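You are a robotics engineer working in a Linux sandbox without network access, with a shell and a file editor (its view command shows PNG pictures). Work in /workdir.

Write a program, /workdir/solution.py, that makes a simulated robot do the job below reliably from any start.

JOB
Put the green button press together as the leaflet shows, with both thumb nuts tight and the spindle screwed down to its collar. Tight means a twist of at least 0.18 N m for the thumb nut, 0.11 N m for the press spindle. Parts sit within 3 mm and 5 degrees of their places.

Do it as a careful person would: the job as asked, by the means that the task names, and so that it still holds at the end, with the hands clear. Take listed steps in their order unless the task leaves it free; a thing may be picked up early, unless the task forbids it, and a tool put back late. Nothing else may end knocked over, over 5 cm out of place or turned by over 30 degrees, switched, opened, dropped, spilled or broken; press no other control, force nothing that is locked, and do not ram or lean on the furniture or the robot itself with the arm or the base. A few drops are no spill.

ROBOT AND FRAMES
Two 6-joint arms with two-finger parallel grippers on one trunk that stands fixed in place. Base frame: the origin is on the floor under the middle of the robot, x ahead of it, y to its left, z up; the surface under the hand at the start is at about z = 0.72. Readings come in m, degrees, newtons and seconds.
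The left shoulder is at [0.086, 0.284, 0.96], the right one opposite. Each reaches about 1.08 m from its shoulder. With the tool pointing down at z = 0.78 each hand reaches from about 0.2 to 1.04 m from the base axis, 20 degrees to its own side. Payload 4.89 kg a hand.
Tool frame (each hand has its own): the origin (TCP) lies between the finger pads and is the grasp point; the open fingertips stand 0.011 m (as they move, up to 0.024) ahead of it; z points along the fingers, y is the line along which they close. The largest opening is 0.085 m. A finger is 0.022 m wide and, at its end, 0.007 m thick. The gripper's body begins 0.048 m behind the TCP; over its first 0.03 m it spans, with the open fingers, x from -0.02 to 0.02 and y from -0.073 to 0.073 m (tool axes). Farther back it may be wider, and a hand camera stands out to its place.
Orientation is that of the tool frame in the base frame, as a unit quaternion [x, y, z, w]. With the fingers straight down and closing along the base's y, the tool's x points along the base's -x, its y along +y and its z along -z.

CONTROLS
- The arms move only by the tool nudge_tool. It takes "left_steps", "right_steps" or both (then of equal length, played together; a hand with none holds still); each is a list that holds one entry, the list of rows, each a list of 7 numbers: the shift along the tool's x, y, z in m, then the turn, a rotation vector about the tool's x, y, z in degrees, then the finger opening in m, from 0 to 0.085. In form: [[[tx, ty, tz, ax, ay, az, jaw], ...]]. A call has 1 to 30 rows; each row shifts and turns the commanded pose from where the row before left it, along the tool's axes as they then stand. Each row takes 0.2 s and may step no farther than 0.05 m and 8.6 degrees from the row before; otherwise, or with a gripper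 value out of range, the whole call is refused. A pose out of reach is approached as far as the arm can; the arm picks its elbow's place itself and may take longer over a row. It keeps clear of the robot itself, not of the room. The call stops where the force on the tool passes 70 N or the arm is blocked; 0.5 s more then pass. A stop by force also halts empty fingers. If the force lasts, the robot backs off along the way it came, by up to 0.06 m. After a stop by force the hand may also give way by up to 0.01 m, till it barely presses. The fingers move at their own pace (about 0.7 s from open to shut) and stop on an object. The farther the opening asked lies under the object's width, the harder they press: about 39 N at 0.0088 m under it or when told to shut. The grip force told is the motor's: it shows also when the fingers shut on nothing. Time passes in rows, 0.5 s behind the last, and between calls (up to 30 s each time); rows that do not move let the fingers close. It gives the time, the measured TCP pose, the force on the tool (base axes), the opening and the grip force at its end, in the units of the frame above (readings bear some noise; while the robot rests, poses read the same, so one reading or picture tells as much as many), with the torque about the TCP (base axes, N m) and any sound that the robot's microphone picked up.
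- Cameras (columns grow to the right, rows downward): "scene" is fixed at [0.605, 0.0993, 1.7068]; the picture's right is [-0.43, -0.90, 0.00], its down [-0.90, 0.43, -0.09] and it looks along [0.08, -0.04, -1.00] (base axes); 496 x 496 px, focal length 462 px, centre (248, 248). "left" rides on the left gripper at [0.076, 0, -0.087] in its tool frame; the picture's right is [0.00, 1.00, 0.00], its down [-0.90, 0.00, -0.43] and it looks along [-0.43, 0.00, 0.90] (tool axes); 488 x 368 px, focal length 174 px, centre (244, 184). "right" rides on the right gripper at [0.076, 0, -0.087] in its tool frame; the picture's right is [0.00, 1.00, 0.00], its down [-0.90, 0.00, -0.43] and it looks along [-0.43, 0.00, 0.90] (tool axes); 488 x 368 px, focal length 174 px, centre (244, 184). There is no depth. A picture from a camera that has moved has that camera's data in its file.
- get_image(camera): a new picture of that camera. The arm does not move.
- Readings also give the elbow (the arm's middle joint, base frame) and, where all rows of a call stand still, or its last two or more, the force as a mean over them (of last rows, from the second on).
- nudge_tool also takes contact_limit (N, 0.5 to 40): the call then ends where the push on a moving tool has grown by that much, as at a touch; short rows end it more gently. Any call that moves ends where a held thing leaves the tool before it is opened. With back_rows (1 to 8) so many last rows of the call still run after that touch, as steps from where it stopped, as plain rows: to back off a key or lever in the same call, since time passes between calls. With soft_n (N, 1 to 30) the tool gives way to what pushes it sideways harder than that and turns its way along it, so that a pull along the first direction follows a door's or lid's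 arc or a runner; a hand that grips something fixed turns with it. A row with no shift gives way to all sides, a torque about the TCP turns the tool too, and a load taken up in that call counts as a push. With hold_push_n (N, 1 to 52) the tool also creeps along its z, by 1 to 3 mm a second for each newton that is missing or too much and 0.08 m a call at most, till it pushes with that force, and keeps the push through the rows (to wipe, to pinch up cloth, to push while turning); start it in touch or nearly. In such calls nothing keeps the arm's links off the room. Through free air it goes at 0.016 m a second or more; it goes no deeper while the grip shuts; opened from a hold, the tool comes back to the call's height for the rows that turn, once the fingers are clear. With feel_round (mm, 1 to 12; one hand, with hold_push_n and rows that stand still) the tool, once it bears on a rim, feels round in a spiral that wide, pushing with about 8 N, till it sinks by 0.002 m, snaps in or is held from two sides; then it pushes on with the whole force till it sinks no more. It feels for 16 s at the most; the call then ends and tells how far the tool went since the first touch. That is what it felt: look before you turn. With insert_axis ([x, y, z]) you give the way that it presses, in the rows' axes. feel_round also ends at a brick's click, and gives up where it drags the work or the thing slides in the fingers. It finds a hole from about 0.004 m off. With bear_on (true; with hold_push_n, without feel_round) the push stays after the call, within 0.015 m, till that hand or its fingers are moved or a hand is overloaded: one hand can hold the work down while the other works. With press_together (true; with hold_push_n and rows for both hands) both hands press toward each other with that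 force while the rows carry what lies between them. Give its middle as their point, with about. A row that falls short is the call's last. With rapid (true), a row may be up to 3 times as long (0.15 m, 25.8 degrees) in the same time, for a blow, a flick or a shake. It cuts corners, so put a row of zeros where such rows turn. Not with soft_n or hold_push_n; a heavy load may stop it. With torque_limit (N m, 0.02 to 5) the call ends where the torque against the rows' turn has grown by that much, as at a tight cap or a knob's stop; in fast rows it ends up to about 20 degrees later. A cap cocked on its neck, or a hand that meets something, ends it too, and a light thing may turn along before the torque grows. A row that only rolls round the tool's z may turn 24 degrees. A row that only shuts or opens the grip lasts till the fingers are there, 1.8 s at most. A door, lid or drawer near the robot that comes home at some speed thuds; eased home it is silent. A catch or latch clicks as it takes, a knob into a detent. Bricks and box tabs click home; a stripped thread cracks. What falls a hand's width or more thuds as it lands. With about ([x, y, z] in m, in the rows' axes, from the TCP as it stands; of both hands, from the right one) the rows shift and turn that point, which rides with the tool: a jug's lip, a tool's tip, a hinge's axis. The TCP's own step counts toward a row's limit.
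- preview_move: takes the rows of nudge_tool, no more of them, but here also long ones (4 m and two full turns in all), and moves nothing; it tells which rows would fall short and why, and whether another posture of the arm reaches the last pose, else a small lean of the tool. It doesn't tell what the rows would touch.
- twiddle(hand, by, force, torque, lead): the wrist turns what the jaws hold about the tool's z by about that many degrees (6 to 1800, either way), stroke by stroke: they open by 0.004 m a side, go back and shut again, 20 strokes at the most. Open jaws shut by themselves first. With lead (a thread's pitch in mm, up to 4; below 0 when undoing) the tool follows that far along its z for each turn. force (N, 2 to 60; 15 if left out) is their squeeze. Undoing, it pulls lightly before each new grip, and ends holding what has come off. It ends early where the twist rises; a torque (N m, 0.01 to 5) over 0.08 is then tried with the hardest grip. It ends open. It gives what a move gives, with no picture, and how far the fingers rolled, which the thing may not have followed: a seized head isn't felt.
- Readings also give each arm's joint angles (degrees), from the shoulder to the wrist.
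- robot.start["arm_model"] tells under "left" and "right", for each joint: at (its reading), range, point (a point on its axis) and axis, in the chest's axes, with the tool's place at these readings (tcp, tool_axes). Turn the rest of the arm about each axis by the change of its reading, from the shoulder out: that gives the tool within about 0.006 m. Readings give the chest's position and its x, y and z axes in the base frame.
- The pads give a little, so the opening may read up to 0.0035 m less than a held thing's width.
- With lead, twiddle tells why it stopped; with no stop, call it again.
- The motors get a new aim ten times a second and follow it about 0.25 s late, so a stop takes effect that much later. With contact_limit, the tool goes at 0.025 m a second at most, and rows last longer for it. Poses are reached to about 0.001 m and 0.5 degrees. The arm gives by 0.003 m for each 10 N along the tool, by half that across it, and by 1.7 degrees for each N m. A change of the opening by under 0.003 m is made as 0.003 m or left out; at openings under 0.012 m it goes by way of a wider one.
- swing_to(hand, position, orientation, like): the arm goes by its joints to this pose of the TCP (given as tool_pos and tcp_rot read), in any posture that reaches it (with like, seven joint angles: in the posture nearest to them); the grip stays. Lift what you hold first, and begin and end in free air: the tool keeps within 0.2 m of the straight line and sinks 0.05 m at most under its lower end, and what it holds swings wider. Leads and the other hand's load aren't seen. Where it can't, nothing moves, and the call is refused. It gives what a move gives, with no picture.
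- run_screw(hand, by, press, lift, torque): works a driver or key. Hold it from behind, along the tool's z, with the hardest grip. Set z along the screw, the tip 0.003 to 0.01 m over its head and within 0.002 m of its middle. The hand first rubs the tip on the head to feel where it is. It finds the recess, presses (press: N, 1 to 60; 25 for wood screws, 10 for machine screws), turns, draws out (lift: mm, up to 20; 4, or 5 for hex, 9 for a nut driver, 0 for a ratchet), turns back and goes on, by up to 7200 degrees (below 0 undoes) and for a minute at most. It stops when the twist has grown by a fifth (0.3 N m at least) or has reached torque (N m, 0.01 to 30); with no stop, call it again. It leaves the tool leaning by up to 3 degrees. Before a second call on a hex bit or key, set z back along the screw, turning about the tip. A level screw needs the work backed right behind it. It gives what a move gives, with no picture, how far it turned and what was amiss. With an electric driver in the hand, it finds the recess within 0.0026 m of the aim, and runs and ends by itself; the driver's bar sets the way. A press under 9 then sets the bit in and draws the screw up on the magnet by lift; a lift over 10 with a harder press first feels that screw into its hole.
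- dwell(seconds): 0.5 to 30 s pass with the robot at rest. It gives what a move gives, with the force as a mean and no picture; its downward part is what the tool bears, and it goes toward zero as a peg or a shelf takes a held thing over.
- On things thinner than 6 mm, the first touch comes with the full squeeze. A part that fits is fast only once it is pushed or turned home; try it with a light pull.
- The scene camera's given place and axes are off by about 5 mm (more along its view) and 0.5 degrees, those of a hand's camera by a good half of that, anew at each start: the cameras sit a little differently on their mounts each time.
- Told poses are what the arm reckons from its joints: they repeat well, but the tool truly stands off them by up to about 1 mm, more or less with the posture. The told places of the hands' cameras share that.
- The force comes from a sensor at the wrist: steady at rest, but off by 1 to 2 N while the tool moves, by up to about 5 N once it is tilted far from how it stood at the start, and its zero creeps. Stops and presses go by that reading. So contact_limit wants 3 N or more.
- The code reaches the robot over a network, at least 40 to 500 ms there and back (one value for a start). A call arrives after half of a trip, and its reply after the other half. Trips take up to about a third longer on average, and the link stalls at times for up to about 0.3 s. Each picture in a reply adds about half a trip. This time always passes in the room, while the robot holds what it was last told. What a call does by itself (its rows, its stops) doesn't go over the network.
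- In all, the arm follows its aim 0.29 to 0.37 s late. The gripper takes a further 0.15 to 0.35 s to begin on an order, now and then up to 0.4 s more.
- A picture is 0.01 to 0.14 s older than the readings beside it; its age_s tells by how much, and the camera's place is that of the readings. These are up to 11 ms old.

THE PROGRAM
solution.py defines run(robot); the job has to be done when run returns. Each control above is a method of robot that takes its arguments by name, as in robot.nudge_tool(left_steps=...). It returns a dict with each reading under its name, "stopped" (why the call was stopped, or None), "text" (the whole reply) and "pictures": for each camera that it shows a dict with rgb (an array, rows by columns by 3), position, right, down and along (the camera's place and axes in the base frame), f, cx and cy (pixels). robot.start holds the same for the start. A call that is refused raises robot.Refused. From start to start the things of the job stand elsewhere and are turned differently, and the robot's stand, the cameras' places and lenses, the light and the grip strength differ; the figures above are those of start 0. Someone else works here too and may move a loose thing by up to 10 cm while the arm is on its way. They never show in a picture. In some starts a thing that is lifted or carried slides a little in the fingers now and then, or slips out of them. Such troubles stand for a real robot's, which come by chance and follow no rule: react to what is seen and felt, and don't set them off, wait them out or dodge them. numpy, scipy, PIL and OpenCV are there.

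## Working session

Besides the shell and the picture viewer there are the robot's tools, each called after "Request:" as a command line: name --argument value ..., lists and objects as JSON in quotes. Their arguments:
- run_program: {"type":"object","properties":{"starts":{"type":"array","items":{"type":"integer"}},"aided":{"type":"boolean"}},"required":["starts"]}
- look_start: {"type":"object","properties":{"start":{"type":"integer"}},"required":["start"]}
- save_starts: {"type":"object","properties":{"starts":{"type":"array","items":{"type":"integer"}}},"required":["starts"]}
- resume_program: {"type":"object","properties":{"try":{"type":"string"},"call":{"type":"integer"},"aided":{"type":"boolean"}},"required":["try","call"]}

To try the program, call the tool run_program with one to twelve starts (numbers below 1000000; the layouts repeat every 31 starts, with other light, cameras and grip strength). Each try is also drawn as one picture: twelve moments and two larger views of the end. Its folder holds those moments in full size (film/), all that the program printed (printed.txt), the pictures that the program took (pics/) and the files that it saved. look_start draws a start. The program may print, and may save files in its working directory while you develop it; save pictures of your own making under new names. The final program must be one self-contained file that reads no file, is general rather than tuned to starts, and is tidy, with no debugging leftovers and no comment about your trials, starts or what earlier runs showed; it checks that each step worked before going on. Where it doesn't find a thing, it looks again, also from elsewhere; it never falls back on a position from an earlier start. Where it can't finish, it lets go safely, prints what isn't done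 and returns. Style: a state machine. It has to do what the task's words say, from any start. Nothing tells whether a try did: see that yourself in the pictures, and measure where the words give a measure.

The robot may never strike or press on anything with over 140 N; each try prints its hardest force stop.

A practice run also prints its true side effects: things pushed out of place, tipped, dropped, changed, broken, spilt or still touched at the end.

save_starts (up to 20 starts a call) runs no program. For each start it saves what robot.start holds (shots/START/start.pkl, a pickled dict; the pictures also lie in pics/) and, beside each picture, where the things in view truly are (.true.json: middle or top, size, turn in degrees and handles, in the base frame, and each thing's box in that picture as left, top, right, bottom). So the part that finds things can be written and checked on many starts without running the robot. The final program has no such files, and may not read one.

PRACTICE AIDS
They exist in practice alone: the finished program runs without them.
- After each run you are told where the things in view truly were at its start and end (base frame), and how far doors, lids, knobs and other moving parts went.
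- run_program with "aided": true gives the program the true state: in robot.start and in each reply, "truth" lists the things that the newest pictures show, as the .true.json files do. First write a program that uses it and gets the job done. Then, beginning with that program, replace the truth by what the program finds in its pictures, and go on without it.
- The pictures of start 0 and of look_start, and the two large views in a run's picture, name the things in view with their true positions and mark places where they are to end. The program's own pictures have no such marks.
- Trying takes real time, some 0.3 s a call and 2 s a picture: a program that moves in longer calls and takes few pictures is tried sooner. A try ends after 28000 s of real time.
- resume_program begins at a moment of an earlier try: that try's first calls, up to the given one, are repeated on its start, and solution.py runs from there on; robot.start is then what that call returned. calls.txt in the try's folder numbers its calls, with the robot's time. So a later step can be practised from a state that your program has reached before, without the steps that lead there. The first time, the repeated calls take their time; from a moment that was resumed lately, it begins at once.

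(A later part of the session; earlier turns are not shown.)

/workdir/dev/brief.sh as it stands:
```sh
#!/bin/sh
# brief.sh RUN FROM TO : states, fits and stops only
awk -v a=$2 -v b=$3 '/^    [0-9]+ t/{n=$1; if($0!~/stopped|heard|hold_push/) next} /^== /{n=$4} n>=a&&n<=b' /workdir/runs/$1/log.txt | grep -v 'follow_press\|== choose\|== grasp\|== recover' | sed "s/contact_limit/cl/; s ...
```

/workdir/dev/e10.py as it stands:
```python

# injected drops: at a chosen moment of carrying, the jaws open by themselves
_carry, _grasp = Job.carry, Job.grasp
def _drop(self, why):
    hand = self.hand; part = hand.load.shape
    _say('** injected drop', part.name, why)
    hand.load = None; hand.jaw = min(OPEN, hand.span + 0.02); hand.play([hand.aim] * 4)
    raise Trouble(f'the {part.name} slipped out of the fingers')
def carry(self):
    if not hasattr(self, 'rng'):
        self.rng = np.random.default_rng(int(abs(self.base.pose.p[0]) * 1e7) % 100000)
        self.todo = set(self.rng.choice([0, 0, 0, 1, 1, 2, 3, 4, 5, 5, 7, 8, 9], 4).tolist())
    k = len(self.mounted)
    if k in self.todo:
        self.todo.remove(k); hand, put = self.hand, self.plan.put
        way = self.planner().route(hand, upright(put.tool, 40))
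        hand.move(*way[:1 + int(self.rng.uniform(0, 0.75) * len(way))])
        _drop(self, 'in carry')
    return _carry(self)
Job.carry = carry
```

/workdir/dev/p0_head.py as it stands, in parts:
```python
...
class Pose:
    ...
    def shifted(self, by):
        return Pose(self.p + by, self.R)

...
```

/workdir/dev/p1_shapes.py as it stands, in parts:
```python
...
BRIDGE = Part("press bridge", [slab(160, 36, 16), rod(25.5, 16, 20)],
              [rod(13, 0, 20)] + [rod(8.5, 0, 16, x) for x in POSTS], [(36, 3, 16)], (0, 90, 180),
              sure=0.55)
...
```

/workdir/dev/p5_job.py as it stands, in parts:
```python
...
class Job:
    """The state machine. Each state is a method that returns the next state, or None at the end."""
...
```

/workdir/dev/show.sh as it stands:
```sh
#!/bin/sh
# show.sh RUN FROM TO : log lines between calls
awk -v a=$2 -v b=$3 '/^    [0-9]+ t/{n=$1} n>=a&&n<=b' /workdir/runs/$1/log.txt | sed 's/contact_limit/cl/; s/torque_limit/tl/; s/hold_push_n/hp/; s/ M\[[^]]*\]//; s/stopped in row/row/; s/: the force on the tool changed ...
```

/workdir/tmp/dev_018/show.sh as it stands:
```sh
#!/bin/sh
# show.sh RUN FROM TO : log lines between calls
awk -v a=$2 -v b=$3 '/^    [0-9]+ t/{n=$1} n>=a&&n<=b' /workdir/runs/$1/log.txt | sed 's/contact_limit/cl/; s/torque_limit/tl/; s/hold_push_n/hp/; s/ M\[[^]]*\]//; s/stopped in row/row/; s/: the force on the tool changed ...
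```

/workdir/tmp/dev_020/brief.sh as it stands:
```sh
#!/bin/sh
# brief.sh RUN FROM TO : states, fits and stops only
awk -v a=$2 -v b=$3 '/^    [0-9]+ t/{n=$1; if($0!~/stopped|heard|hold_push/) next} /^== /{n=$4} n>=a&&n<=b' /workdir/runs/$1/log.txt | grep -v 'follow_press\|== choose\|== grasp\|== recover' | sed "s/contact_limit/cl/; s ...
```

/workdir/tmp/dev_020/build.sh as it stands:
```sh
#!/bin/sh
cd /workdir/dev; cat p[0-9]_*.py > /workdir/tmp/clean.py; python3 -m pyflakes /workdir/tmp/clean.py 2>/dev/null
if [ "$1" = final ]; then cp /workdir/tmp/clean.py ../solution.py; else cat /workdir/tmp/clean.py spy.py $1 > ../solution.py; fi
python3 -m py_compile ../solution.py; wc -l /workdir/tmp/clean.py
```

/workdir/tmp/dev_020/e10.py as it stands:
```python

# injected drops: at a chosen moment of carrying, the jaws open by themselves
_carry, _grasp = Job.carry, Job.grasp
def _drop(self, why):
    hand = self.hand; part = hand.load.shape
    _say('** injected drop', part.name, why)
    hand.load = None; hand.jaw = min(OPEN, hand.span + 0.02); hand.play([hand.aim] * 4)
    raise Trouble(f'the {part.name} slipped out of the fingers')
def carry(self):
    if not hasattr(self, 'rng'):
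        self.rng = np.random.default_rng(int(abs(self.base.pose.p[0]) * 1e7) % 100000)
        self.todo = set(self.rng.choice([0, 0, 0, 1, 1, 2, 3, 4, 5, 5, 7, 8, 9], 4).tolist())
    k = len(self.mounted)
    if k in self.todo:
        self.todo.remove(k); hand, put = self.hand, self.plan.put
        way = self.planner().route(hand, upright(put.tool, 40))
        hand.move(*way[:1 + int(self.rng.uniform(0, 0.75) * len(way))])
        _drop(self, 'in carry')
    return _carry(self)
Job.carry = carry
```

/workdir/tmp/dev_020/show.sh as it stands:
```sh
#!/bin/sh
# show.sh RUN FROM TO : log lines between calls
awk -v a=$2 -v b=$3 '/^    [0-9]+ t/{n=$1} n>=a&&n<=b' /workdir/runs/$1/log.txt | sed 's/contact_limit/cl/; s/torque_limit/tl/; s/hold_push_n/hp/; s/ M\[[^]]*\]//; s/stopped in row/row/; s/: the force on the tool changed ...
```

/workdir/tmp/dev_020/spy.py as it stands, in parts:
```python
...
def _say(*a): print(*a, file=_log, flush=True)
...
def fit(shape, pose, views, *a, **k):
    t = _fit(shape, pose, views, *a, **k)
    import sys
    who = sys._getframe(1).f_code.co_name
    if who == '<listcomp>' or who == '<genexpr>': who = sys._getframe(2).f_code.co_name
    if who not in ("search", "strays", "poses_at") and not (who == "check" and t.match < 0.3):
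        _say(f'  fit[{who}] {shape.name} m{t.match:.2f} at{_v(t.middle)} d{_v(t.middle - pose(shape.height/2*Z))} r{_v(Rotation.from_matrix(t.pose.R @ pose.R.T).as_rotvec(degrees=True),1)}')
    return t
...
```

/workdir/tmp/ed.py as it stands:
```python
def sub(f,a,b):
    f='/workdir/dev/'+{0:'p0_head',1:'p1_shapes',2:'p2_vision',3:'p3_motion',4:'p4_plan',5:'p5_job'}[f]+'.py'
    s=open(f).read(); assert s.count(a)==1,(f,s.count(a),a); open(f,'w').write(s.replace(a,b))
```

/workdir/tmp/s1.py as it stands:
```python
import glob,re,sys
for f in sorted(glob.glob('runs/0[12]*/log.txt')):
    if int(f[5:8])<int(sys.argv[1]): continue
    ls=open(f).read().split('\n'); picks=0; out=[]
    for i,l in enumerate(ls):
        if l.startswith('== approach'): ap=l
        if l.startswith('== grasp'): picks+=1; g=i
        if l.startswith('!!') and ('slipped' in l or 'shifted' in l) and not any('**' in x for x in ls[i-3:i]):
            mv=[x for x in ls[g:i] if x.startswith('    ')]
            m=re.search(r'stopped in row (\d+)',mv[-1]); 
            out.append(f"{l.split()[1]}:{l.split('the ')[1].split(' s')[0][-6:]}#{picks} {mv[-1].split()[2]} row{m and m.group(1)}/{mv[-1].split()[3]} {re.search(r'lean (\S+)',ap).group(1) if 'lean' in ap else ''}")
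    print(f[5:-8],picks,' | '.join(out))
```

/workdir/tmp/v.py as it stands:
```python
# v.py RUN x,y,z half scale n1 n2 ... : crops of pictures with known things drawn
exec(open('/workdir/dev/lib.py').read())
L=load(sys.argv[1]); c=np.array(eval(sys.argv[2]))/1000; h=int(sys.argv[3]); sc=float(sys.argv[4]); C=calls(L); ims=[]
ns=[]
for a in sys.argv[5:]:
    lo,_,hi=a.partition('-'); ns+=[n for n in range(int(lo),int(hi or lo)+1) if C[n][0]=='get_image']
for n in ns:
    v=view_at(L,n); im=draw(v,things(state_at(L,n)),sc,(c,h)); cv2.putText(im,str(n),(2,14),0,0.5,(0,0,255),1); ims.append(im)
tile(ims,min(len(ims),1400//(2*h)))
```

```bash
cd /workdir; cat >> dev/e10.py <<'E'
_choose = Job.choose
def choose(self):
    if len(self.mounted) == 6 and not hasattr(self, 'flipped'):
        self.flipped = True
        if self.rng.random() < 0.25:
            for t in self.loose:
                if t.shape is BRIDGE:
                    t.pose = (t.pose @ BRIDGE.flip).shifted(-0.004 * Z); _say('** pretend flipped')
    return _choose(self)
Job.choose = choose
E
sed -i 's/if who not in ("search", "strays", "poses_at")/if who == "fit_propped": who = "search" if sys._getframe(2).f_code.co_name in ("strays", "<listcomp>") else "propped"\n    if who not in ("search", "strays", "poses_at")/' dev/spy.py; dev/build.sh e10.py
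```

```text
1465 /workdir/tmp/clean.py
```

Request:
run_program --starts '[146,147,148,150,151,152,153,154,135,143,144,133]' --aided true

```text
start 146: the program ran to its end; ended at 1580 s after 604 calls; force stops 0; side effects: cp ram was dropped, not set down; cp ring was dropped, not set down; cp lower die was dropped, not set down; picture: runs/021_start146/film.png
truly, at the start (base frame, m): lower die middle [0.737, -0.097, 0.737], turned -19.0 degrees; die ring middle [0.593, 0.068, 0.731], turned -85.0 degrees; die spring middle [0.668, 0.228, 0.746], turned -177.0 degrees; die spring middle [0.918, 0.16, 0.746], turned -91.0 degrees; ram plate middle [0.777, 0.292, 0.726], turned -114.0 degrees; upper die middle [0.611, -0.089, 0.737], turned -40.0 degrees; press bridge middle [0.871, 0.301, 0.73], turned -96.0 degrees; thumb nut middle [0.668, 0.105, 0.727], turned -9.0 degrees; thumb nut middle [0.688, -0.04, 0.727], turned -8.0 degrees; press spindle middle [0.931, 0.042, 0.736], turned 23.0 degrees; large flower button middle [0.705, -0.319, 0.724], turned 106.0 degrees; large flower button middle [0.789, -0.321, 0.724], turned -125.0 degrees; brooch back middle [0.69, -0.44, 0.735], turned -95.0 degrees
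truly, at the end (base frame, m): lower die middle [0.785, 0.074, 0.749], turned 3.0 degrees; die ring middle [0.785, 0.074, 0.767], turned -115.0 degrees; die spring middle [0.785, 0.134, 0.768], turned -85.0 degrees; die spring middle [0.785, 0.014, 0.768], turned -93.0 degrees; ram plate middle [0.785, 0.074, 0.8], turned 90.0 degrees; upper die middle [0.786, 0.073, 0.799], turned -26.0 degrees; press bridge middle [0.786, 0.074, 0.842], turned 90.0 degrees; thumb nut middle [0.785, 0.014, 0.855], turned 111.0 degrees; thumb nut middle [0.785, 0.134, 0.855], turned 38.0 degrees; press spindle middle [0.786, 0.074, 0.856], turned -74.0 degrees; brooch back middle [0.69, -0.44, 0.735], turned -95.0 degrees; brooch back middle [0.69, -0.505, 0.735], turned 4.0 degrees; large flower button middle [0.705, -0.319, 0.724], turned 106.0 degrees
Setback: the lower die slipped out of the fingers.
Setback: the lower die slipped out of the fingers.
Setback: the die ring slipped out of the fingers.
Setback: the die spring slipped out of the fingers.
Setback: the ram plate slipped out of the fingers.
Setback: the thumb nut slipped out of the fingers.
Setback: the press spindle slipped out of the fingers.
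The press is put together.

start 147: the program ran to its end; ended at 1464 s after 543 calls; force stops 0; side effects: cp lower die was dropped, not set down; cp spring0 was dropped, not set down; cp upper die was dropped, not set down; picture: runs/021_start147/film.png
truly, at the start (base frame, m): lower die middle [0.707, -0.178, 0.737], turned -160.0 degrees; die ring middle [1.011, -0.192, 0.731], turned -154.0 degrees; die spring middle [0.778, 0.354, 0.746], turned 102.0 degrees; die spring middle [0.747, 0.177, 0.746], turned -77.0 degrees; ram plate middle [0.967, 0.125, 0.726], turned 73.0 degrees; upper die middle [0.599, 0.07, 0.737], turned 158.0 degrees; press bridge middle [0.926, 0.328, 0.73], turned -85.0 degrees; thumb nut middle [0.735, 0.069, 0.727], turned 80.0 degrees; thumb nut middle [0.714, -0.082, 0.727], turned 80.0 degrees; press spindle middle [0.916, -0.077, 0.736], turned -58.0 degrees; large flower button middle [0.755, -0.269, 0.724], turned 106.0 degrees; large flower button middle [0.839, -0.271, 0.724], turned -125.0 degrees; brooch back middle [0.74, -0.39, 0.735], turned -95.0 degrees; large flower button middle [0.926, -0.27, 0.724], turned 4.0 degrees; brooch back middle [0.74, -0.455, 0.735], turned 4.0 degrees; spindle block middle [0.919, -0.022, 0.74], turned -72.0 degrees
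truly, at the end (base frame, m): lower die middle [0.835, 0.125, 0.749], turned 160.0 degrees; die ring middle [0.835, 0.124, 0.767], turned -169.0 degrees; die spring middle [0.835, 0.184, 0.768], turned 127.0 degrees; die spring middle [0.835, 0.065, 0.768], turned -79.0 degrees; ram plate middle [0.835, 0.125, 0.8], turned 90.0 degrees; upper die middle [0.836, 0.125, 0.799], turned 94.0 degrees; press bridge middle [0.619, 0.151, 0.8], turned 0.0 degrees; thumb nut middle [0.735, 0.069, 0.727], turned 81.0 degrees; thumb nut middle [0.714, -0.082, 0.727], turned 80.0 degrees; press spindle middle [0.916, -0.077, 0.736], turned -58.0 degrees; brooch back middle [0.74, -0.455, 0.735], turned 4.0 degrees; brooch back middle [0.74, -0.39, 0.735], turned -95.0 degrees; brooch back middle [0.74, -0.52, 0.735], turned 103.0 degrees
Setback: the lower die slipped out of the fingers.
Setback: the die spring slipped out of the fingers.
Setback: the ram plate slipped out of the fingers.
Setback: the upper die slipped out of the fingers.
Setback: the press bridge is not where it was.
Setback: the press bridge is missing.
Setback: the press bridge is missing.
Setback: the press bridge is missing.
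Setback: the press bridge is missing.
Setback: the press bridge is missing.
Setback: the press bridge is missing.
Not done: press bridge, thumb nut, thumb nut, press spindle

start 148: the program ran to its end; ended at 1760 s after 654 calls; force stops 0; side effects: cp ring was dropped, not set down; cp nut0 was dropped, not set down; cp lower die was dropped, not set down; picture: runs/021_start148/film.png
truly, at the start (base frame, m): lower die middle [0.934, 0.005, 0.737], turned -173.0 degrees; die ring middle [0.936, -0.283, 0.731], turned 10.0 degrees; die spring middle [0.871, 0.303, 0.746], turned -75.0 degrees; die spring middle [0.899, 0.111, 0.746], turned -96.0 degrees; ram plate middle [0.733, 0.248, 0.726], turned 86.0 degrees; upper die middle [0.77, -0.113, 0.737], turned 52.0 degrees; press bridge middle [0.661, 0.068, 0.73], turned -68.0 degrees; thumb nut middle [0.885, 0.058, 0.727], turned -12.0 degrees; thumb nut middle [0.693, -0.114, 0.727], turned -151.0 degrees; press spindle middle [0.844, -0.219, 0.736], turned -101.0 degrees; spindle block middle [0.875, -0.105, 0.74], turned -90.0 degrees; large flower button middle [0.705, -0.369, 0.724], turned 106.0 degrees; press base middle [0.785, 0.025, 0.788], turned -90.0 degrees; large flower button middle [0.789, -0.371, 0.724], turned -125.0 degrees; large flower button middle [0.876, -0.37, 0.724], turned 4.0 degrees; brooch back middle [0.69, -0.49, 0.735], turned -95.0 degrees
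truly, at the end (base frame, m): lower die middle [0.784, 0.025, 0.749], turned -150.0 degrees; die ring middle [0.784, 0.025, 0.767], turned -12.0 degrees; die spring middle [0.785, 0.085, 0.768], turned -92.0 degrees; die spring middle [0.784, -0.035, 0.768], turned -100.0 degrees; ram plate middle [0.784, 0.024, 0.8], turned 90.0 degrees; upper die middle [0.784, 0.024, 0.799], turned 44.0 degrees; press bridge middle [0.785, 0.026, 0.842], turned -90.0 degrees; thumb nut middle [0.785, 0.085, 0.855], turned 150.0 degrees; thumb nut middle [0.785, -0.035, 0.855], turned -35.0 degrees; press spindle middle [0.785, 0.026, 0.856], turned -130.0 degrees; brooch back middle [0.69, -0.49, 0.735], turned -95.0 degrees; brooch back middle [0.69, -0.555, 0.735], turned 4.0 degrees; large flower button middle [0.705, -0.369, 0.724], turned 106.0 degrees; brooch back middle [0.69, -0.62, 0.735], turned 103.0 degrees
Setback: the lower die slipped out of the fingers.
Setback: something is in the way of the lower die.
Setback: something is in the way of the lower die.
Setback: something is in the way of the lower die.
Setback: the lower die slipped out of the fingers.
Setback: the die ring slipped out of the fingers.
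Setback: the thumb nut slipped out of the fingers.
Setback: the thumb nut slipped out of the fingers.
Setback: the thumb nut is missing.
The press is put together.

start 150: the program ran to its end; ended at 1616 s after 583 calls; force stops 0; side effects: cp lower die was dropped, not set down; cp upper die was dropped, not set down; cp ram was dropped, not set down; picture: runs/021_start150/film.png
truly, at the start (base frame, m): lower die middle [0.679, -0.072, 0.737], turned 117.0 degrees; die ring middle [0.908, -0.086, 0.731], turned -154.0 degrees; die spring middle [0.466, 0.104, 0.746], turned -66.0 degrees; die spring middle [0.68, -0.002, 0.746], turned 40.0 degrees; ram plate middle [0.603, 0.11, 0.726], turned -113.0 degrees; upper die middle [1.032, -0.007, 0.737], turned -154.0 degrees; press bridge middle [0.825, 0.148, 0.73], turned -54.0 degrees; thumb nut middle [0.993, -0.124, 0.727], turned -23.0 degrees; thumb nut middle [0.865, -0.254, 0.727], turned 25.0 degrees; press spindle middle [0.786, -0.18, 0.736], turned 90.0 degrees; press base middle [0.785, 0.043, 0.788], turned -45.0 degrees
truly, at the end (base frame, m): lower die middle [0.784, 0.043, 0.749], turned 51.0 degrees; die ring middle [0.784, 0.043, 0.767], turned -179.0 degrees; die spring middle [0.743, 0.085, 0.768], turned -54.0 degrees; die spring middle [0.827, 0.0, 0.768], turned 56.0 degrees; ram plate middle [0.784, 0.043, 0.8], turned 135.0 degrees; upper die middle [0.784, 0.044, 0.799], turned -70.0 degrees; press bridge middle [0.785, 0.043, 0.842], turned -45.0 degrees; thumb nut middle [0.827, 0.0, 0.855], turned 98.0 degrees; thumb nut middle [0.742, 0.085, 0.855], turned 165.0 degrees; press spindle middle [0.785, 0.043, 0.856], turned -46.0 degrees
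Setback: the lower die slipped out of the fingers.
Setback: the die ring slipped out of the fingers.
Setback: the ram plate slipped out of the fingers.
Setback: the upper die slipped out of the fingers.
Setback: something is in the way of the upper die.
The press is put together.

start 151: the program ran to its end; ended at 1051 s after 368 calls; force stops 0; side effects: fb large0 was pushed out of place; picture: runs/021_start151/film.png
truly, at the start (base frame, m): lower die middle [0.755, -0.312, 0.737], turned -43.0 degrees; die ring middle [0.96, -0.334, 0.731], turned -121.0 degrees; die spring middle [0.593, -0.02, 0.746], turned -154.0 degrees; die spring middle [0.711, 0.094, 0.746], turned 163.0 degrees; ram plate middle [0.602, 0.2, 0.726], turned -1.0 degrees; upper die middle [0.639, 0.075, 0.737], turned 63.0 degrees; press bridge middle [0.872, 0.195, 0.73], turned -85.0 degrees; thumb nut middle [0.682, -0.102, 0.727], turned -170.0 degrees; thumb nut middle [0.896, -0.087, 0.727], turned -154.0 degrees; press spindle middle [0.688, -0.189, 0.736], turned -7.0 degrees; press base middle [0.785, -0.025, 0.788], turned -90.0 degrees; large flower button middle [0.705, -0.419, 0.724], turned 106.0 degrees; spindle block middle [0.875, -0.155, 0.74], turned -90.0 degrees; large flower button middle [0.789, -0.421, 0.724], turned -125.0 degrees
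truly, at the end (base frame, m): lower die middle [0.785, -0.025, 0.749], turned -67.0 degrees; die ring middle [0.858, -0.162, 0.771], turned -96.0 degrees; die spring middle [0.593, -0.02, 0.746], turned -154.0 degrees; die spring middle [0.711, 0.094, 0.746], turned 163.0 degrees; ram plate middle [0.602, 0.2, 0.726], turned -1.0 degrees; upper die middle [0.639, 0.075, 0.737], turned 63.0 degrees; press bridge middle [0.872, 0.195, 0.73], turned -85.0 degrees; thumb nut middle [0.682, -0.102, 0.727], turned -170.0 degrees; thumb nut middle [0.896, -0.087, 0.727], turned -154.0 degrees; press spindle middle [0.688, -0.189, 0.736], turned -7.0 degrees; brooch back middle [0.69, -0.54, 0.735], turned -95.0 degrees; large flower button middle [0.705, -0.419, 0.724], turned 106.0 degrees; brooch back middle [0.69, -0.605, 0.735], turned 4.0 degrees
Setback: the lower die slipped out of the fingers.
Setback: the lower die is missing.
Setback: something is in the way of the lower die.
Setback: the die ring slipped out of the fingers.
Setback: the die ring is missing.
Setback: the die ring is missing.
Setback: the die ring is missing.
Not done: die ring, die spring, die spring, ram plate, upper die, press bridge, thumb nut, thumb nut, press spindle

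start 152: the program ran to its end; ended at 1772 s after 683 calls; force stops 0; side effects: cp ring was dropped, not set down; cp ram was dropped, not set down; cp nut0 was dropped, not set down; cp spring0 was dropped, not set down; picture: runs/021_start152/film.png
truly, at the start (base frame, m): lower die middle [0.79, -0.247, 0.737], turned 41.0 degrees; die ring middle [1.032, -0.01, 0.731], turned 46.0 degrees; die spring middle [0.749, 0.032, 0.746], turned 44.0 degrees; die spring middle [0.737, 0.088, 0.746], turned 97.0 degrees; ram plate middle [0.825, 0.029, 0.726], turned -73.0 degrees; upper die middle [0.925, -0.153, 0.737], turned -16.0 degrees; press bridge middle [0.846, 0.266, 0.73], turned -152.0 degrees; thumb nut middle [0.821, -0.165, 0.727], turned -169.0 degrees; thumb nut middle [0.866, -0.103, 0.727], turned 89.0 degrees; press spindle middle [0.689, -0.097, 0.736], turned 137.0 degrees; large flower button middle [0.855, -0.369, 0.724], turned 106.0 degrees; brooch back middle [0.84, -0.49, 0.735], turned -95.0 degrees; large flower button middle [0.939, -0.371, 0.724], turned -125.0 degrees; brooch back middle [0.84, -0.555, 0.735], turned 4.0 degrees; press base middle [0.935, 0.025, 0.788], turned -90.0 degrees; brooch jig middle [0.927, -0.555, 0.728], turned -90.0 degrees
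truly, at the end (base frame, m): lower die middle [0.936, 0.024, 0.749], turned 27.0 degrees; die ring middle [0.936, 0.024, 0.767], turned 165.0 degrees; die spring middle [0.936, 0.084, 0.768], turned 148.0 degrees; die spring middle [0.936, -0.036, 0.768], turned 97.0 degrees; ram plate middle [0.936, 0.024, 0.8], turned -90.0 degrees; upper die middle [0.937, 0.023, 0.799], turned -28.0 degrees; press bridge middle [0.935, 0.023, 0.842], turned 90.0 degrees; thumb nut middle [0.935, 0.084, 0.855], turned -35.0 degrees; thumb nut middle [0.935, -0.036, 0.855], turned -143.0 degrees; press spindle middle [0.935, 0.023, 0.856], turned -163.0 degrees
Setback: the die ring slipped out of the fingers.
Setback: the die spring slipped out of the fingers.
Setback: something is in the way of the ram plate.
Setback: the ram plate slipped out of the fingers.
Setback: the thumb nut slipped out of the fingers.
Setback: the press spindle is not home yet.
Setback: the press spindle is not home yet.
The press is put together.

start 153: the program ran to its end; ended at 1465 s after 577 calls; force stops 0; side effects: cp spindle was dropped, not set down; cp lower die was dropped, not set down; cp ring was dropped, not set down; picture: runs/021_start153/film.png
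truly, at the start (base frame, m): lower die middle [0.733, -0.235, 0.737], turned 58.0 degrees; die ring middle [0.76, -0.157, 0.731], turned -8.0 degrees; die spring middle [0.906, 0.142, 0.746], turned 130.0 degrees; die spring middle [0.663, 0.15, 0.746], turned 69.0 degrees; ram plate middle [0.903, 0.003, 0.726], turned 100.0 degrees; upper die middle [0.803, -0.298, 0.737], turned -107.0 degrees; press bridge middle [0.803, 0.204, 0.73], turned -99.0 degrees; thumb nut middle [0.566, -0.278, 0.727], turned 124.0 degrees; thumb nut middle [0.654, -0.267, 0.727], turned -81.0 degrees; press spindle middle [0.624, -0.026, 0.736], turned -110.0 degrees; large flower button middle [0.705, -0.419, 0.724], turned 106.0 degrees
truly, at the end (base frame, m): lower die middle [0.785, -0.024, 0.749], turned 89.0 degrees; die ring middle [0.784, -0.024, 0.767], turned 104.0 degrees; die spring middle [0.785, 0.035, 0.768], turned 124.0 degrees; die spring middle [0.785, -0.085, 0.768], turned 59.0 degrees; ram plate middle [0.785, -0.025, 0.8], turned 90.0 degrees; upper die middle [0.785, -0.024, 0.799], turned -71.0 degrees; press bridge middle [0.785, -0.025, 0.842], turned 90.0 degrees; thumb nut middle [0.785, -0.085, 0.855], turned -98.0 degrees; thumb nut middle [0.785, 0.035, 0.855], turned 69.0 degrees; press spindle middle [0.785, -0.025, 0.856], turned -85.0 degrees; brooch back middle [0.69, -0.54, 0.735], turned -95.0 degrees; large flower button middle [0.705, -0.419, 0.724], turned 106.0 degrees; brooch back middle [0.69, -0.605, 0.735], turned 4.0 degrees
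Setback: the lower die slipped out of the fingers.
Setback: the die ring slipped out of the fingers.
Setback: the thumb nut slipped out of the fingers.
Setback: the press spindle slipped out of the fingers.
Setback: the press spindle slipped out of the fingers.
The press is put together.

start 154: the program ran to its end; ended at 1223 s after 481 calls; force stops 0; side effects: cp nut1 was dropped, not set down; cp spring0 was dropped, not set down; cp upper die was dropped, not set down; picture: runs/021_start154/film.png
truly, at the start (base frame, m): lower die middle [0.659, -0.154, 0.737], turned 131.0 degrees; die ring middle [0.694, 0.159, 0.731], turned 162.0 degrees; die spring middle [0.738, -0.127, 0.746], turned -172.0 degrees; die spring middle [0.522, -0.003, 0.746], turned 65.0 degrees; ram plate middle [0.602, 0.18, 0.726], turned -141.0 degrees; upper die middle [0.885, -0.155, 0.737], turned -18.0 degrees; press bridge middle [0.634, -0.033, 0.73], turned -112.0 degrees; thumb nut middle [0.999, -0.036, 0.727], turned -159.0 degrees; thumb nut middle [0.799, -0.14, 0.727], turned 109.0 degrees; press spindle middle [0.994, -0.153, 0.736], turned -120.0 degrees; press base middle [0.785, 0.043, 0.788], turned -45.0 degrees; large flower button middle [1.007, -0.293, 0.724], turned 151.0 degrees
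truly, at the end (base frame, m): lower die middle [0.785, 0.042, 0.749], turned 126.0 degrees; die ring middle [0.786, 0.042, 0.767], turned 153.0 degrees; die spring middle [0.742, 0.085, 0.768], turned -173.0 degrees; die spring middle [0.827, 0.0, 0.768], turned 63.0 degrees; ram plate middle [0.785, 0.042, 0.8], turned 135.0 degrees; upper die middle [0.786, 0.043, 0.799], turned -13.0 degrees; press bridge middle [0.785, 0.042, 0.842], turned 135.0 degrees; thumb nut middle [0.827, 0.0, 0.855], turned -77.0 degrees; thumb nut middle [0.742, 0.085, 0.855], turned -140.0 degrees; press spindle middle [0.785, 0.042, 0.856], turned 169.0 degrees
Setback: the die spring slipped out of the fingers.
Setback: the upper die slipped out of the fingers.
Setback: the thumb nut slipped out of the fingers.
The press is put together.

start 135: the program ran to its end; ended at 1398 s after 538 calls; force stops 0; side effects: cp spring0 was dropped, not set down; cp ring was dropped, not set down; cp nut0 was dropped, not set down; picture: runs/021_start135/film.png
truly, at the start (base frame, m): lower die middle [0.635, -0.042, 0.737], turned -74.0 degrees; die ring middle [0.71, 0.005, 0.731], turned -48.0 degrees; die spring middle [0.728, -0.071, 0.746], turned -90.0 degrees; die spring middle [0.634, 0.047, 0.746], turned -23.0 degrees; ram plate middle [0.8, 0.227, 0.726], turned -6.0 degrees; upper die middle [0.789, -0.34, 0.737], turned -105.0 degrees; press bridge middle [0.763, 0.148, 0.73], turned -176.0 degrees; thumb nut middle [0.804, -0.279, 0.727], turned 73.0 degrees; thumb nut middle [0.873, -0.254, 0.727], turned -146.0 degrees; press spindle middle [0.944, -0.022, 0.736], turned -117.0 degrees; large flower button middle [0.755, -0.419, 0.724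], turned 106.0 degrees; brooch back middle [0.74, -0.54, 0.735], turned -95.0 degrees; large flower button middle [0.839, -0.421, 0.724], turned -125.0 degrees; brooch back middle [0.74, -0.605, 0.735], turned 4.0 degrees; press base middle [0.835, -0.025, 0.788], turned -90.0 degrees; large flower button middle [0.926, -0.42, 0.724], turned 4.0 degrees
truly, at the end (base frame, m): lower die middle [0.835, -0.025, 0.749], turned -74.0 degrees; die ring middle [0.835, -0.025, 0.767], turned -151.0 degrees; die spring middle [0.835, 0.034, 0.768], turned -81.0 degrees; die spring middle [0.835, -0.085, 0.768], turned -34.0 degrees; ram plate middle [0.834, -0.026, 0.8], turned -90.0 degrees; upper die middle [0.834, -0.025, 0.799], turned -74.0 degrees; press bridge middle [0.834, -0.025, 0.842], turned -90.0 degrees; thumb nut middle [0.835, 0.035, 0.855], turned -148.0 degrees; thumb nut middle [0.835, -0.085, 0.855], turned -14.0 degrees; press spindle middle [0.834, -0.025, 0.856], turned 12.0 degrees; brooch back middle [0.74, -0.54, 0.735], turned -95.0 degrees; large flower button middle [0.755, -0.419, 0.724], turned 106.0 degrees
Setback: the die ring slipped out of the fingers.
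Setback: the die spring slipped out of the fingers.
Setback: the die spring slipped out of the fingers.
Setback: the thumb nut slipped out of the fingers.
Setback: the press spindle slipped out of the fingers.
The press is put together.

start 143: the program ran to its end; ended at 1540 s after 595 calls; force stops 0; side effects: cp lower die was dropped, not set down; cp spring1 was dropped, not set down; cp ring was dropped, not set down; picture: runs/021_start143/film.png
truly, at the start (base frame, m): lower die middle [0.718, -0.342, 0.737], turned 74.0 degrees; die ring middle [0.829, -0.315, 0.731], turned 9.0 degrees; die spring middle [0.631, 0.022, 0.746], turned -1.0 degrees; die spring middle [0.611, 0.157, 0.746], turned -170.0 degrees; ram plate middle [0.568, 0.262, 0.726], turned 170.0 degrees; upper die middle [0.574, -0.266, 0.737], turned -143.0 degrees; press bridge middle [0.825, 0.082, 0.73], turned 84.0 degrees; thumb nut middle [0.884, -0.246, 0.727], turned 145.0 degrees; thumb nut middle [0.602, -0.075, 0.727], turned 45.0 degrees; press spindle middle [0.683, -0.164, 0.736], turned 116.0 degrees; press base middle [0.735, -0.025, 0.788], turned -90.0 degrees; large flower button middle [0.655, -0.419, 0.724], turned 106.0 degrees; spindle block middle [0.825, -0.155, 0.74], turned -90.0 degrees
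truly, at the end (base frame, m): lower die middle [0.736, -0.026, 0.749], turned -145.0 degrees; die ring middle [0.736, -0.026, 0.767], turned 175.0 degrees; die spring middle [0.736, -0.086, 0.768], turned -17.0 degrees; die spring middle [0.735, 0.034, 0.768], turned 45.0 degrees; ram plate middle [0.736, -0.026, 0.8], turned 90.0 degrees; upper die middle [0.736, -0.026, 0.799], turned -113.0 degrees; press bridge middle [0.736, -0.026, 0.842], turned 90.0 degrees; thumb nut middle [0.735, 0.035, 0.855], turned -76.0 degrees; press spindle middle [0.736, -0.026, 0.856], turned 27.0 degrees; brooch back middle [0.64, -0.54, 0.735], turned -95.0 degrees; large flower button middle [0.655, -0.419, 0.724], turned 106.0 degrees; brooch back middle [0.64, -0.605, 0.735], turned 4.0 degrees; large flower button middle [0.739, -0.421, 0.724], turned -125.0 degrees; brooch jig middle [0.727, -0.605, 0.728], turned -90.0 degrees
Setback: the lower die slipped out of the fingers.
Setback: the die ring slipped out of the fingers.
Setback: the die spring slipped out of the fingers.
Setback: the press spindle is missing.
The press is put together.

start 144: the program ran to its end; ended at 1340 s after 554 calls; force stops 0; side effects: none; picture: runs/021_start144/film.png
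truly, at the start (base frame, m): lower die middle [0.897, -0.038, 0.737], turned -94.0 degrees; die ring middle [0.661, -0.144, 0.731], turned 163.0 degrees; die spring middle [0.668, 0.17, 0.746], turned -41.0 degrees; die spring middle [0.634, 0.301, 0.746], turned 145.0 degrees; ram plate middle [0.76, 0.214, 0.726], turned -83.0 degrees; upper die middle [0.77, -0.197, 0.737], turned -28.0 degrees; press bridge middle [0.896, 0.229, 0.73], turned -64.0 degrees; thumb nut middle [1.036, -0.218, 0.727], turned -134.0 degrees; thumb nut middle [0.719, -0.256, 0.727], turned 168.0 degrees; press spindle middle [0.901, 0.062, 0.736], turned 50.0 degrees; press base middle [0.785, 0.025, 0.788], turned -90.0 degrees; large flower button middle [0.705, -0.369, 0.724], turned 106.0 degrees; spindle block middle [0.875, -0.105, 0.74], turned -90.0 degrees; large flower button middle [0.789, -0.371, 0.724], turned -125.0 degrees
truly, at the end (base frame, m): lower die middle [0.785, 0.025, 0.749], turned -89.0 degrees; die ring middle [0.786, 0.025, 0.767], turned -165.0 degrees; die spring middle [0.785, 0.085, 0.768], turned -40.0 degrees; die spring middle [0.786, -0.035, 0.768], turned 119.0 degrees; ram plate middle [0.785, 0.025, 0.8], turned -90.0 degrees; upper die middle [0.785, 0.025, 0.799], turned -56.0 degrees; press bridge middle [0.786, 0.024, 0.842], turned 90.0 degrees; thumb nut middle [0.785, 0.085, 0.855], turned 0.0 degrees; thumb nut middle [0.785, -0.035, 0.855], turned -55.0 degrees; press spindle middle [0.786, 0.024, 0.856], turned -135.0 degrees; brooch back middle [0.69, -0.49, 0.735], turned -95.0 degrees; brooch back middle [0.69, -0.555, 0.735], turned 4.0 degrees; large flower button middle [0.705, -0.369, 0.724], turned 106.0 degrees
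Setback: the die ring slipped out of the fingers.
Setback: the upper die slipped out of the fingers.
The press is put together.

start 133: the program ran to its end; ended at 1017 s after 355 calls; force stops 0; side effects: none; picture: runs/021_start133/film.png
truly, at the start (base frame, m): lower die middle [0.626, -0.21, 0.737], turned 54.0 degrees; die ring middle [0.665, -0.123, 0.731], turned 153.0 degrees; die spring middle [0.812, 0.065, 0.746], turned -19.0 degrees; die spring middle [0.729, 0.079, 0.746], turned -140.0 degrees; ram plate middle [0.778, 0.179, 0.726], turned -169.0 degrees; upper die middle [0.968, -0.115, 0.737], turned 161.0 degrees; press bridge middle [0.945, 0.07, 0.73], turned 80.0 degrees; thumb nut middle [0.86, -0.392, 0.727], turned 24.0 degrees; thumb nut middle [0.726, -0.165, 0.727], turned -65.0 degrees; press spindle middle [0.957, -0.296, 0.736], turned -110.0 degrees; large flower button middle [0.755, -0.469, 0.724], turned 106.0 degrees; large flower button middle [0.839, -0.471, 0.724], turned -125.0 degrees; spindle block middle [0.925, -0.205, 0.74], turned -90.0 degrees; brooch back middle [0.74, -0.59, 0.735], turned -95.0 degrees; large flower button middle [0.926, -0.47, 0.724], turned 4.0 degrees; press base middle [0.835, -0.075, 0.788], turned -90.0 degrees
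truly, at the end (base frame, m): lower die middle [0.835, -0.076, 0.749], turned -48.0 degrees; die ring middle [0.836, -0.076, 0.767], turned 173.0 degrees; die spring middle [0.835, -0.016, 0.768], turned -22.0 degrees; die spring middle [0.835, -0.135, 0.768], turned -152.0 degrees; ram plate middle [0.836, -0.075, 0.8], turned -90.0 degrees; upper die middle [0.975, -0.177, 0.733], turned -156.0 degrees; press bridge middle [0.945, 0.07, 0.73], turned 80.0 degrees; thumb nut middle [0.86, -0.392, 0.727], turned 24.0 degrees; thumb nut middle [0.726, -0.166, 0.727], turned -65.0 degrees; press spindle middle [0.957, -0.296, 0.736], turned -110.0 degrees; large flower button middle [0.755, -0.469, 0.724], turned 106.0 degrees
Setback: the lower die slipped out of the fingers.
Setback: the upper die slipped out of the fingers.
Setback: the upper die is missing.
Setback: the upper die is missing.
Setback: the upper die is missing.
Not done: upper die, press bridge, thumb nut, thumb nut, press spindle
```

```bash
cd /workdir; grep -n 'pretend' runs/021_start*/log.txt | cut -c1-60; n=$(grep -A1 pretend runs/021_start147/log.txt | tail -1 | awk '{print $4}'); dev/brief.sh 021_start147 $n $((n+36)) 200; echo; grep -h 'strays upper\|\*\* inj\|examine\] upper\|propped\] upper' runs/021_start133/log.txt | cut -c1-200; grep '== look_near\|== seek' runs/021_start133/log.txt
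```

```text
runs/021_start144/log.txt:307:** pretend flipped
runs/021_start147/log.txt:389:** pretend flipped
== approach 292 step 6 tilt 180 direct False w36 lean 32/58 cost 5.2
fit[approach] press bridge m0.80 at(927 328 726) d(0 0 -0) r(0 0 0)
== set_down 298 step 6
301 t762 l 4 {'cl': 5} p(601 150 808) F(0 -0 -2) w35 row 4 touch
== examine 303 step 6
fit[examine] press bridge m0.58 at(623 150 800) d(0 0 0) r(-0 -0 -0)
fit[propped] press bridge m0.57 at(623 150 800) d(-0 -0 0) r(-0 -0 0)
== approach 310 step 6 tilt 90 direct False w36 lean 45/45 cost 4.2
fit[approach] press bridge m0.27 at(624 150 800) d(1 0 -0) r(-0 -0 -0)
!!  approach Trouble('the press bridge is not where it was')
== look_near 314 step 6
fit[take_stock] thumb nut m0.57 at(736 68 727) d(0 -0 -0) r(0 -0 -0)
fit[take_stock] thumb nut m0.67 at(715 -82 727) d(-0 -0 -0) r(0 0 0)
strays press bridge 
strays press spindle 0.21(878 -53 735)t72
== seek 320 step 6

** injected drop lower die in carry
** injected drop upper die in carry
  strays upper die 0.42(972.8 -177.9 732.7)t76
  fit[examine] upper die m0.39 at(973.4 -177.7 732.7) d(0.6 0.2 0.0) r(0.0 0.0 0.1)
  fit[propped] upper die m0.45 at(973.4 -177.1 733.2) d(-0.1 -0.2 0.5) r(3.1 1.8 -0.2)
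  strays upper die 0.38(974.1 -178.3 732.7)t76 0.33(917.0 -473.3 732.7)t76 0.31(837.3 -465.9 732.7)t76 0.30(744.0 -464.9 732.7)t76
  fit[examine] upper die m0.39 at(973.7 -177.5 732.7) d(-0.4 0.8 0.0) r(0.0 0.0 3.2)
  fit[propped] upper die m0.45 at(973.4 -177.2 733.9) d(-0.1 -0.2 1.2) r(1.7 1.0 -0.4)
  fit[examine] upper die m0.12 at(917.1 -471.5 732.7) d(0.2 1.9 -0.0) r(-0.0 -0.0 0.3)
  fit[propped] upper die m0.26 at(921.3 -468.3 731.6) d(0.0 0.5 -1.1) r(0.2 1.0 0.9)
  fit[examine] upper die m0.12 at(838.2 -466.3 732.7) d(1.0 -0.3 0.0) r(0.0 -0.0 0.3)
  fit[propped] upper die m0.25 at(837.4 -475.8 730.6) d(1.2 0.2 -2.1) r(-1.8 5.0 -1.8)
  fit[examine] upper die m0.16 at(743.1 -465.4 732.7) d(-0.9 -0.5 -0.0) r(0.0 -0.0 0.1)
  fit[propped] upper die m0.20 at(748.3 -476.4 732.6) d(-0.1 -0.4 -0.0) r(-0.2 0.9 -0.8)
  strays upper die 0.41(973.9 -178.3 732.7)t76 0.34(917.9 -473.2 732.7)t76 0.31(808.8 -138.6 754.7)t76 0.30(743.7 -464.3 732.7)t76
  fit[examine] upper die m0.37 at(973.5 -177.8 732.7) d(-0.4 0.6 0.0) r(0.0 0.0 3.0)
  fit[propped] upper die m0.45 at(973.3 -177.2 734.1) d(-0.2 -0.4 1.5) r(1.6 1.1 0.3)
  fit[examine] upper die m0.12 at(918.1 -471.1 732.7) d(0.2 2.1 -0.0) r(0.0 0.0 1.8)
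  fit[propped] upper die m0.22 at(921.5 -468.5 731.9) d(-0.1 0.3 -0.8) r(-0.0 0.6 0.0)
  fit[examine] upper die m0.24 at(810.9 -139.4 754.7) d(2.1 -0.8 -0.0) r(0.0 0.0 -0.6)
  fit[propped] upper die m0.20 at(802.4 -136.3 750.4) d(4.1 -0.5 -4.3) r(13.5 3.1 4.3)
  fit[examine] upper die m0.16 at(743.1 -465.2 732.7) d(-0.6 -0.9 -0.0) r(0.0 -0.0 -1.1)
  fit[propped] upper die m0.21 at(748.6 -475.6 733.4) d(0.1 -0.3 0.7) r(-0.1 0.4 -0.6)
  strays upper die 0.41(973.9 -178.3 732.7)t76 0.33(917.5 -473.4 732.7)t76 0.32(743.6 -465.0 732.7)t76 0.31(837.1 -466.1 732.7)t76
== look_near call 32 step 0
== look_near call 174 step 5
== seek call 187 step 5
== seek call 252 step 5
== seek call 317 step 5
```

```bash
cd /workdir; dev/brief.sh 021_start151 22 140 200 | grep -v 'take_stock'
```

```text
== approach 22 step 0 tilt 0 direct True w34 lean 0/0 cost 0.6
fit[approach] lower die m0.65 at(754 -312 736) d(0 -0 0) r(0 0 -0)
** injected drop lower die in carry
30 t81 r 4  p(777 -96 911) F(-0 -0 0) w54  heard: thud
== check 32 step 0
== look_near 36 step 0
strays lower die 0.24(814 -80 759)t90 0.23(751 -78 759)t90
== examine 42 step 0
fit[examine] lower die m0.08 at(814 -79 759) d(0 0 0) r(-0 0 1)
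fit[propped] lower die m0.23 at(817 -83 766) d(-3 2 7) r(-0 9 1)
== examine 49 step 0
fit[examine] lower die m0.09 at(749 -77 759) d(-2 0 -0) r(0 0 6)
fit[propped] lower die m0.23 at(756 -96 748) d(-6 0 -10) r(2 -0 0)
== seek 56 step 0
strays lower die 0.43(777 -461 737)t90 0.30(697 -412 736)t180 0.29(746 -2 759)t90 0.29(746 -66 759)t90
== examine 93 step 0
fit[examine] lower die m0.52 at(777 -460 737) d(-0 0 -0) r(-0 0 0)
fit[propped] lower die m0.51 at(777 -460 736) d(-0 -0 -0) r(-0 0 -0)
== approach 100 step 0 tilt 90 direct False w34 lean 40/50 cost 3.3
fit[approach] lower die m0.62 at(777 -460 737) d(0 0 -0) r(0 -0 -0)
!!  grasp Trouble('something is in the way of the lower die')
== look_near 106 step 0
strays lower die 0.32(824 -463 736)t180 0.28(864 -421 736)t180 0.27(706 -425 736)t180 0.25(776 -461 736)t180
== examine 112 step 0
fit[examine] lower die m0.19 at(825 -464 736) d(0 -0 -0) r(0 0 0)
fit[propped] lower die m0.25 at(836 -463 735) d(-1 1 -2) r(0 3 1)
== examine 119 step 0
fit[examine] lower die m0.13 at(864 -421 736) d(-0 0 -0) r(0 -0 0)
fit[propped] lower die m0.23 at(871 -427 739) d(0 0 2) r(-1 -0 -0)
== examine 126 step 0
fit[examine] lower die m0.18 at(706 -424 736) d(-0 1 -0) r(0 0 0)
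fit[propped] lower die m0.22 at(714 -421 736) d(0 0 -0) r(-0 -7 -0)
== examine 133 step 0
fit[examine] lower die m0.17 at(775 -461 736) d(-1 -0 0) r(-0 -0 0)
fit[propped] lower die m0.52 at(777 -460 737) d(-0 -0 -0) r(-0 0 -0)
== approach 140 step 0 tilt 90 direct False w34 lean 40/50 cost 3.5
```

```bash
cd /workdir; python3 tmp/v.py 021_start133 974,-177,733 110 3 180-187 218-232; cp tmp/m.png tmp/m1.png; python3 tmp/v.py 021_start151 777,-445,733 110 2 93-112;  python3 -c "
import cv2,numpy as np
a=cv2.imread('/workdir/tmp/m1.png')[:440]; b=cv2.imread('/workdir/tmp/m.png')[:440]; w=max(a.shape[1],b.shape[1])
cv2.imwrite('/workdir/tmp/m.png',np.vstack([cv2.copyMakeBorder(x,0,0,0,w-x.shape[1],0) for x in (a,b)]))"; dev/show.sh 021_start151 100 107; for r in 148 150 152; do grep -B7 'in the way' runs/021_start$r/log.txt | grep -v 'fit\|== grasp' | cut -c1-150 | sed 's/ M\[[^]]*\]//'; done
```

```text
101 t291 r 27  p(759.4 -465.4 808.5) F(-0.2 -1.1 0.1) w84.9 
fit[approach] lower die m0.62 at(777.5 -460.4 737.0) d(0.3 0.1 -0.0) r(0.0 -0.0 -0.9)
== grasp call 102 step 0
103 t293 r 3  p(759.6 -464.6 808.9) F(-0.8 -1.2 -0.1) w46.8 
104 t296 r 6 {'cl': 8} p(759.2 -464.5 752.0) F(-1.3 -0.1 6.3) w47.1 
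!!  grasp Trouble('something is in the way of the lower die')
== recover call 104 step 0
105 t298 r 1  p(759.2 -463.3 751.6) F(0.8 1.7 -0.4) w54.3 
106 t300 r 4  p(759.2 -464.8 808.6) F(-0.2 -1.1 -0.2) w54.9 
== look_near call 106 step 0
107 t306 r 29  p(759.5 -465.0 900.5) F(0.5 -0.2 -0.1) w84.9 
== choose call 50 step 0
== approach call 50 step 0 tilt 180 direct False w34 lean 52/38 cost 5.2
    51 t157 l 13  p(863.3 -49.3 815.0) F(1.6 1.2 -1.0) w47.3 
    53 t158 l 3  p(863.3 -49.3 815.1) F(1.5 0.8 -0.9) w47.3 
    54 t161 l 6 {'contact_limit': 8} p(862.8 -48.4 757.2) F(1.8 0.9 4.2) w47.3 
!!  grasp Trouble('something is in the way of the lower die')
--
== choose call 70 step 0
== approach call 70 step 0 tilt 180 direct False w34 lean 45/45 cost 5.2
    71 t220 l 13  p(861.1 -49.9 815.9) F(0.9 0.4 -0.5) w47.3 
    73 t222 l 3  p(861.0 -49.1 816.4) F(0.7 0.4 -0.5) w47.3 
    74 t225 l 6 {'contact_limit': 8} p(861.1 -49.2 758.2) F(0.6 1.4 4.0) w47.3 
!!  grasp Trouble('something is in the way of the lower die')
--
== choose call 90 step 0
== approach call 90 step 0 tilt 180 direct False w34 lean 52/38 cost 5.2
    91 t294 l 13  p(863.8 -49.4 814.5) F(1.0 0.2 -0.9) w47.3 
    93 t295 l 3  p(863.4 -48.2 814.7) F(1.2 0.3 -0.8) w47.3 
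    94 t298 l 7 {'contact_limit': 8} p(863.3 -48.4 757.1) F(1.0 0.4 4.3) w47.3 
!!  grasp Trouble('something is in the way of the lower die')
== approach call 273 step 5 tilt 76 direct False w30 lean 44/32 cost 3.1
    274 t721 r 23  p(420.5 -452.1 1016.4) F(0.0 0.7 0.3) w85.3 
    275 t727 l 23  p(961.7 85.0 808.4) F(-2.2 -0.9 1.2) w85.3 
    277 t730 l 3  p(961.2 84.7 808.5) F(-1.5 -0.9 0.8) w43.5 
    278 t732 l 6 {'contact_limit': 8} p(961.2 84.5 772.9) F(-1.6 -0.3 1.5) w43.5 stopped in row 5 (left hand): the force on the to
!!  grasp Trouble('something is in the way of the upper die')
== choose call 170 step 4
== approach call 170 step 4 tilt 0 direct True w36 lean 32/32 cost 4.6
    171 t454 l 19  p(817.3 54.3 809.3) F(-1.4 -1.3 0.2) w85.3 
    173 t456 l 3  p(817.1 55.1 808.6) F(-1.5 -1.3 0.0) w49.1 
    174 t460 l 6 {'contact_limit': 8} p(817.0 55.2 755.8) F(-2.1 -1.5 2.2) w49.1 stopped in row 6 (left hand): the force on the t
!!  grasp Trouble('something is in the way of the ram plate')
```

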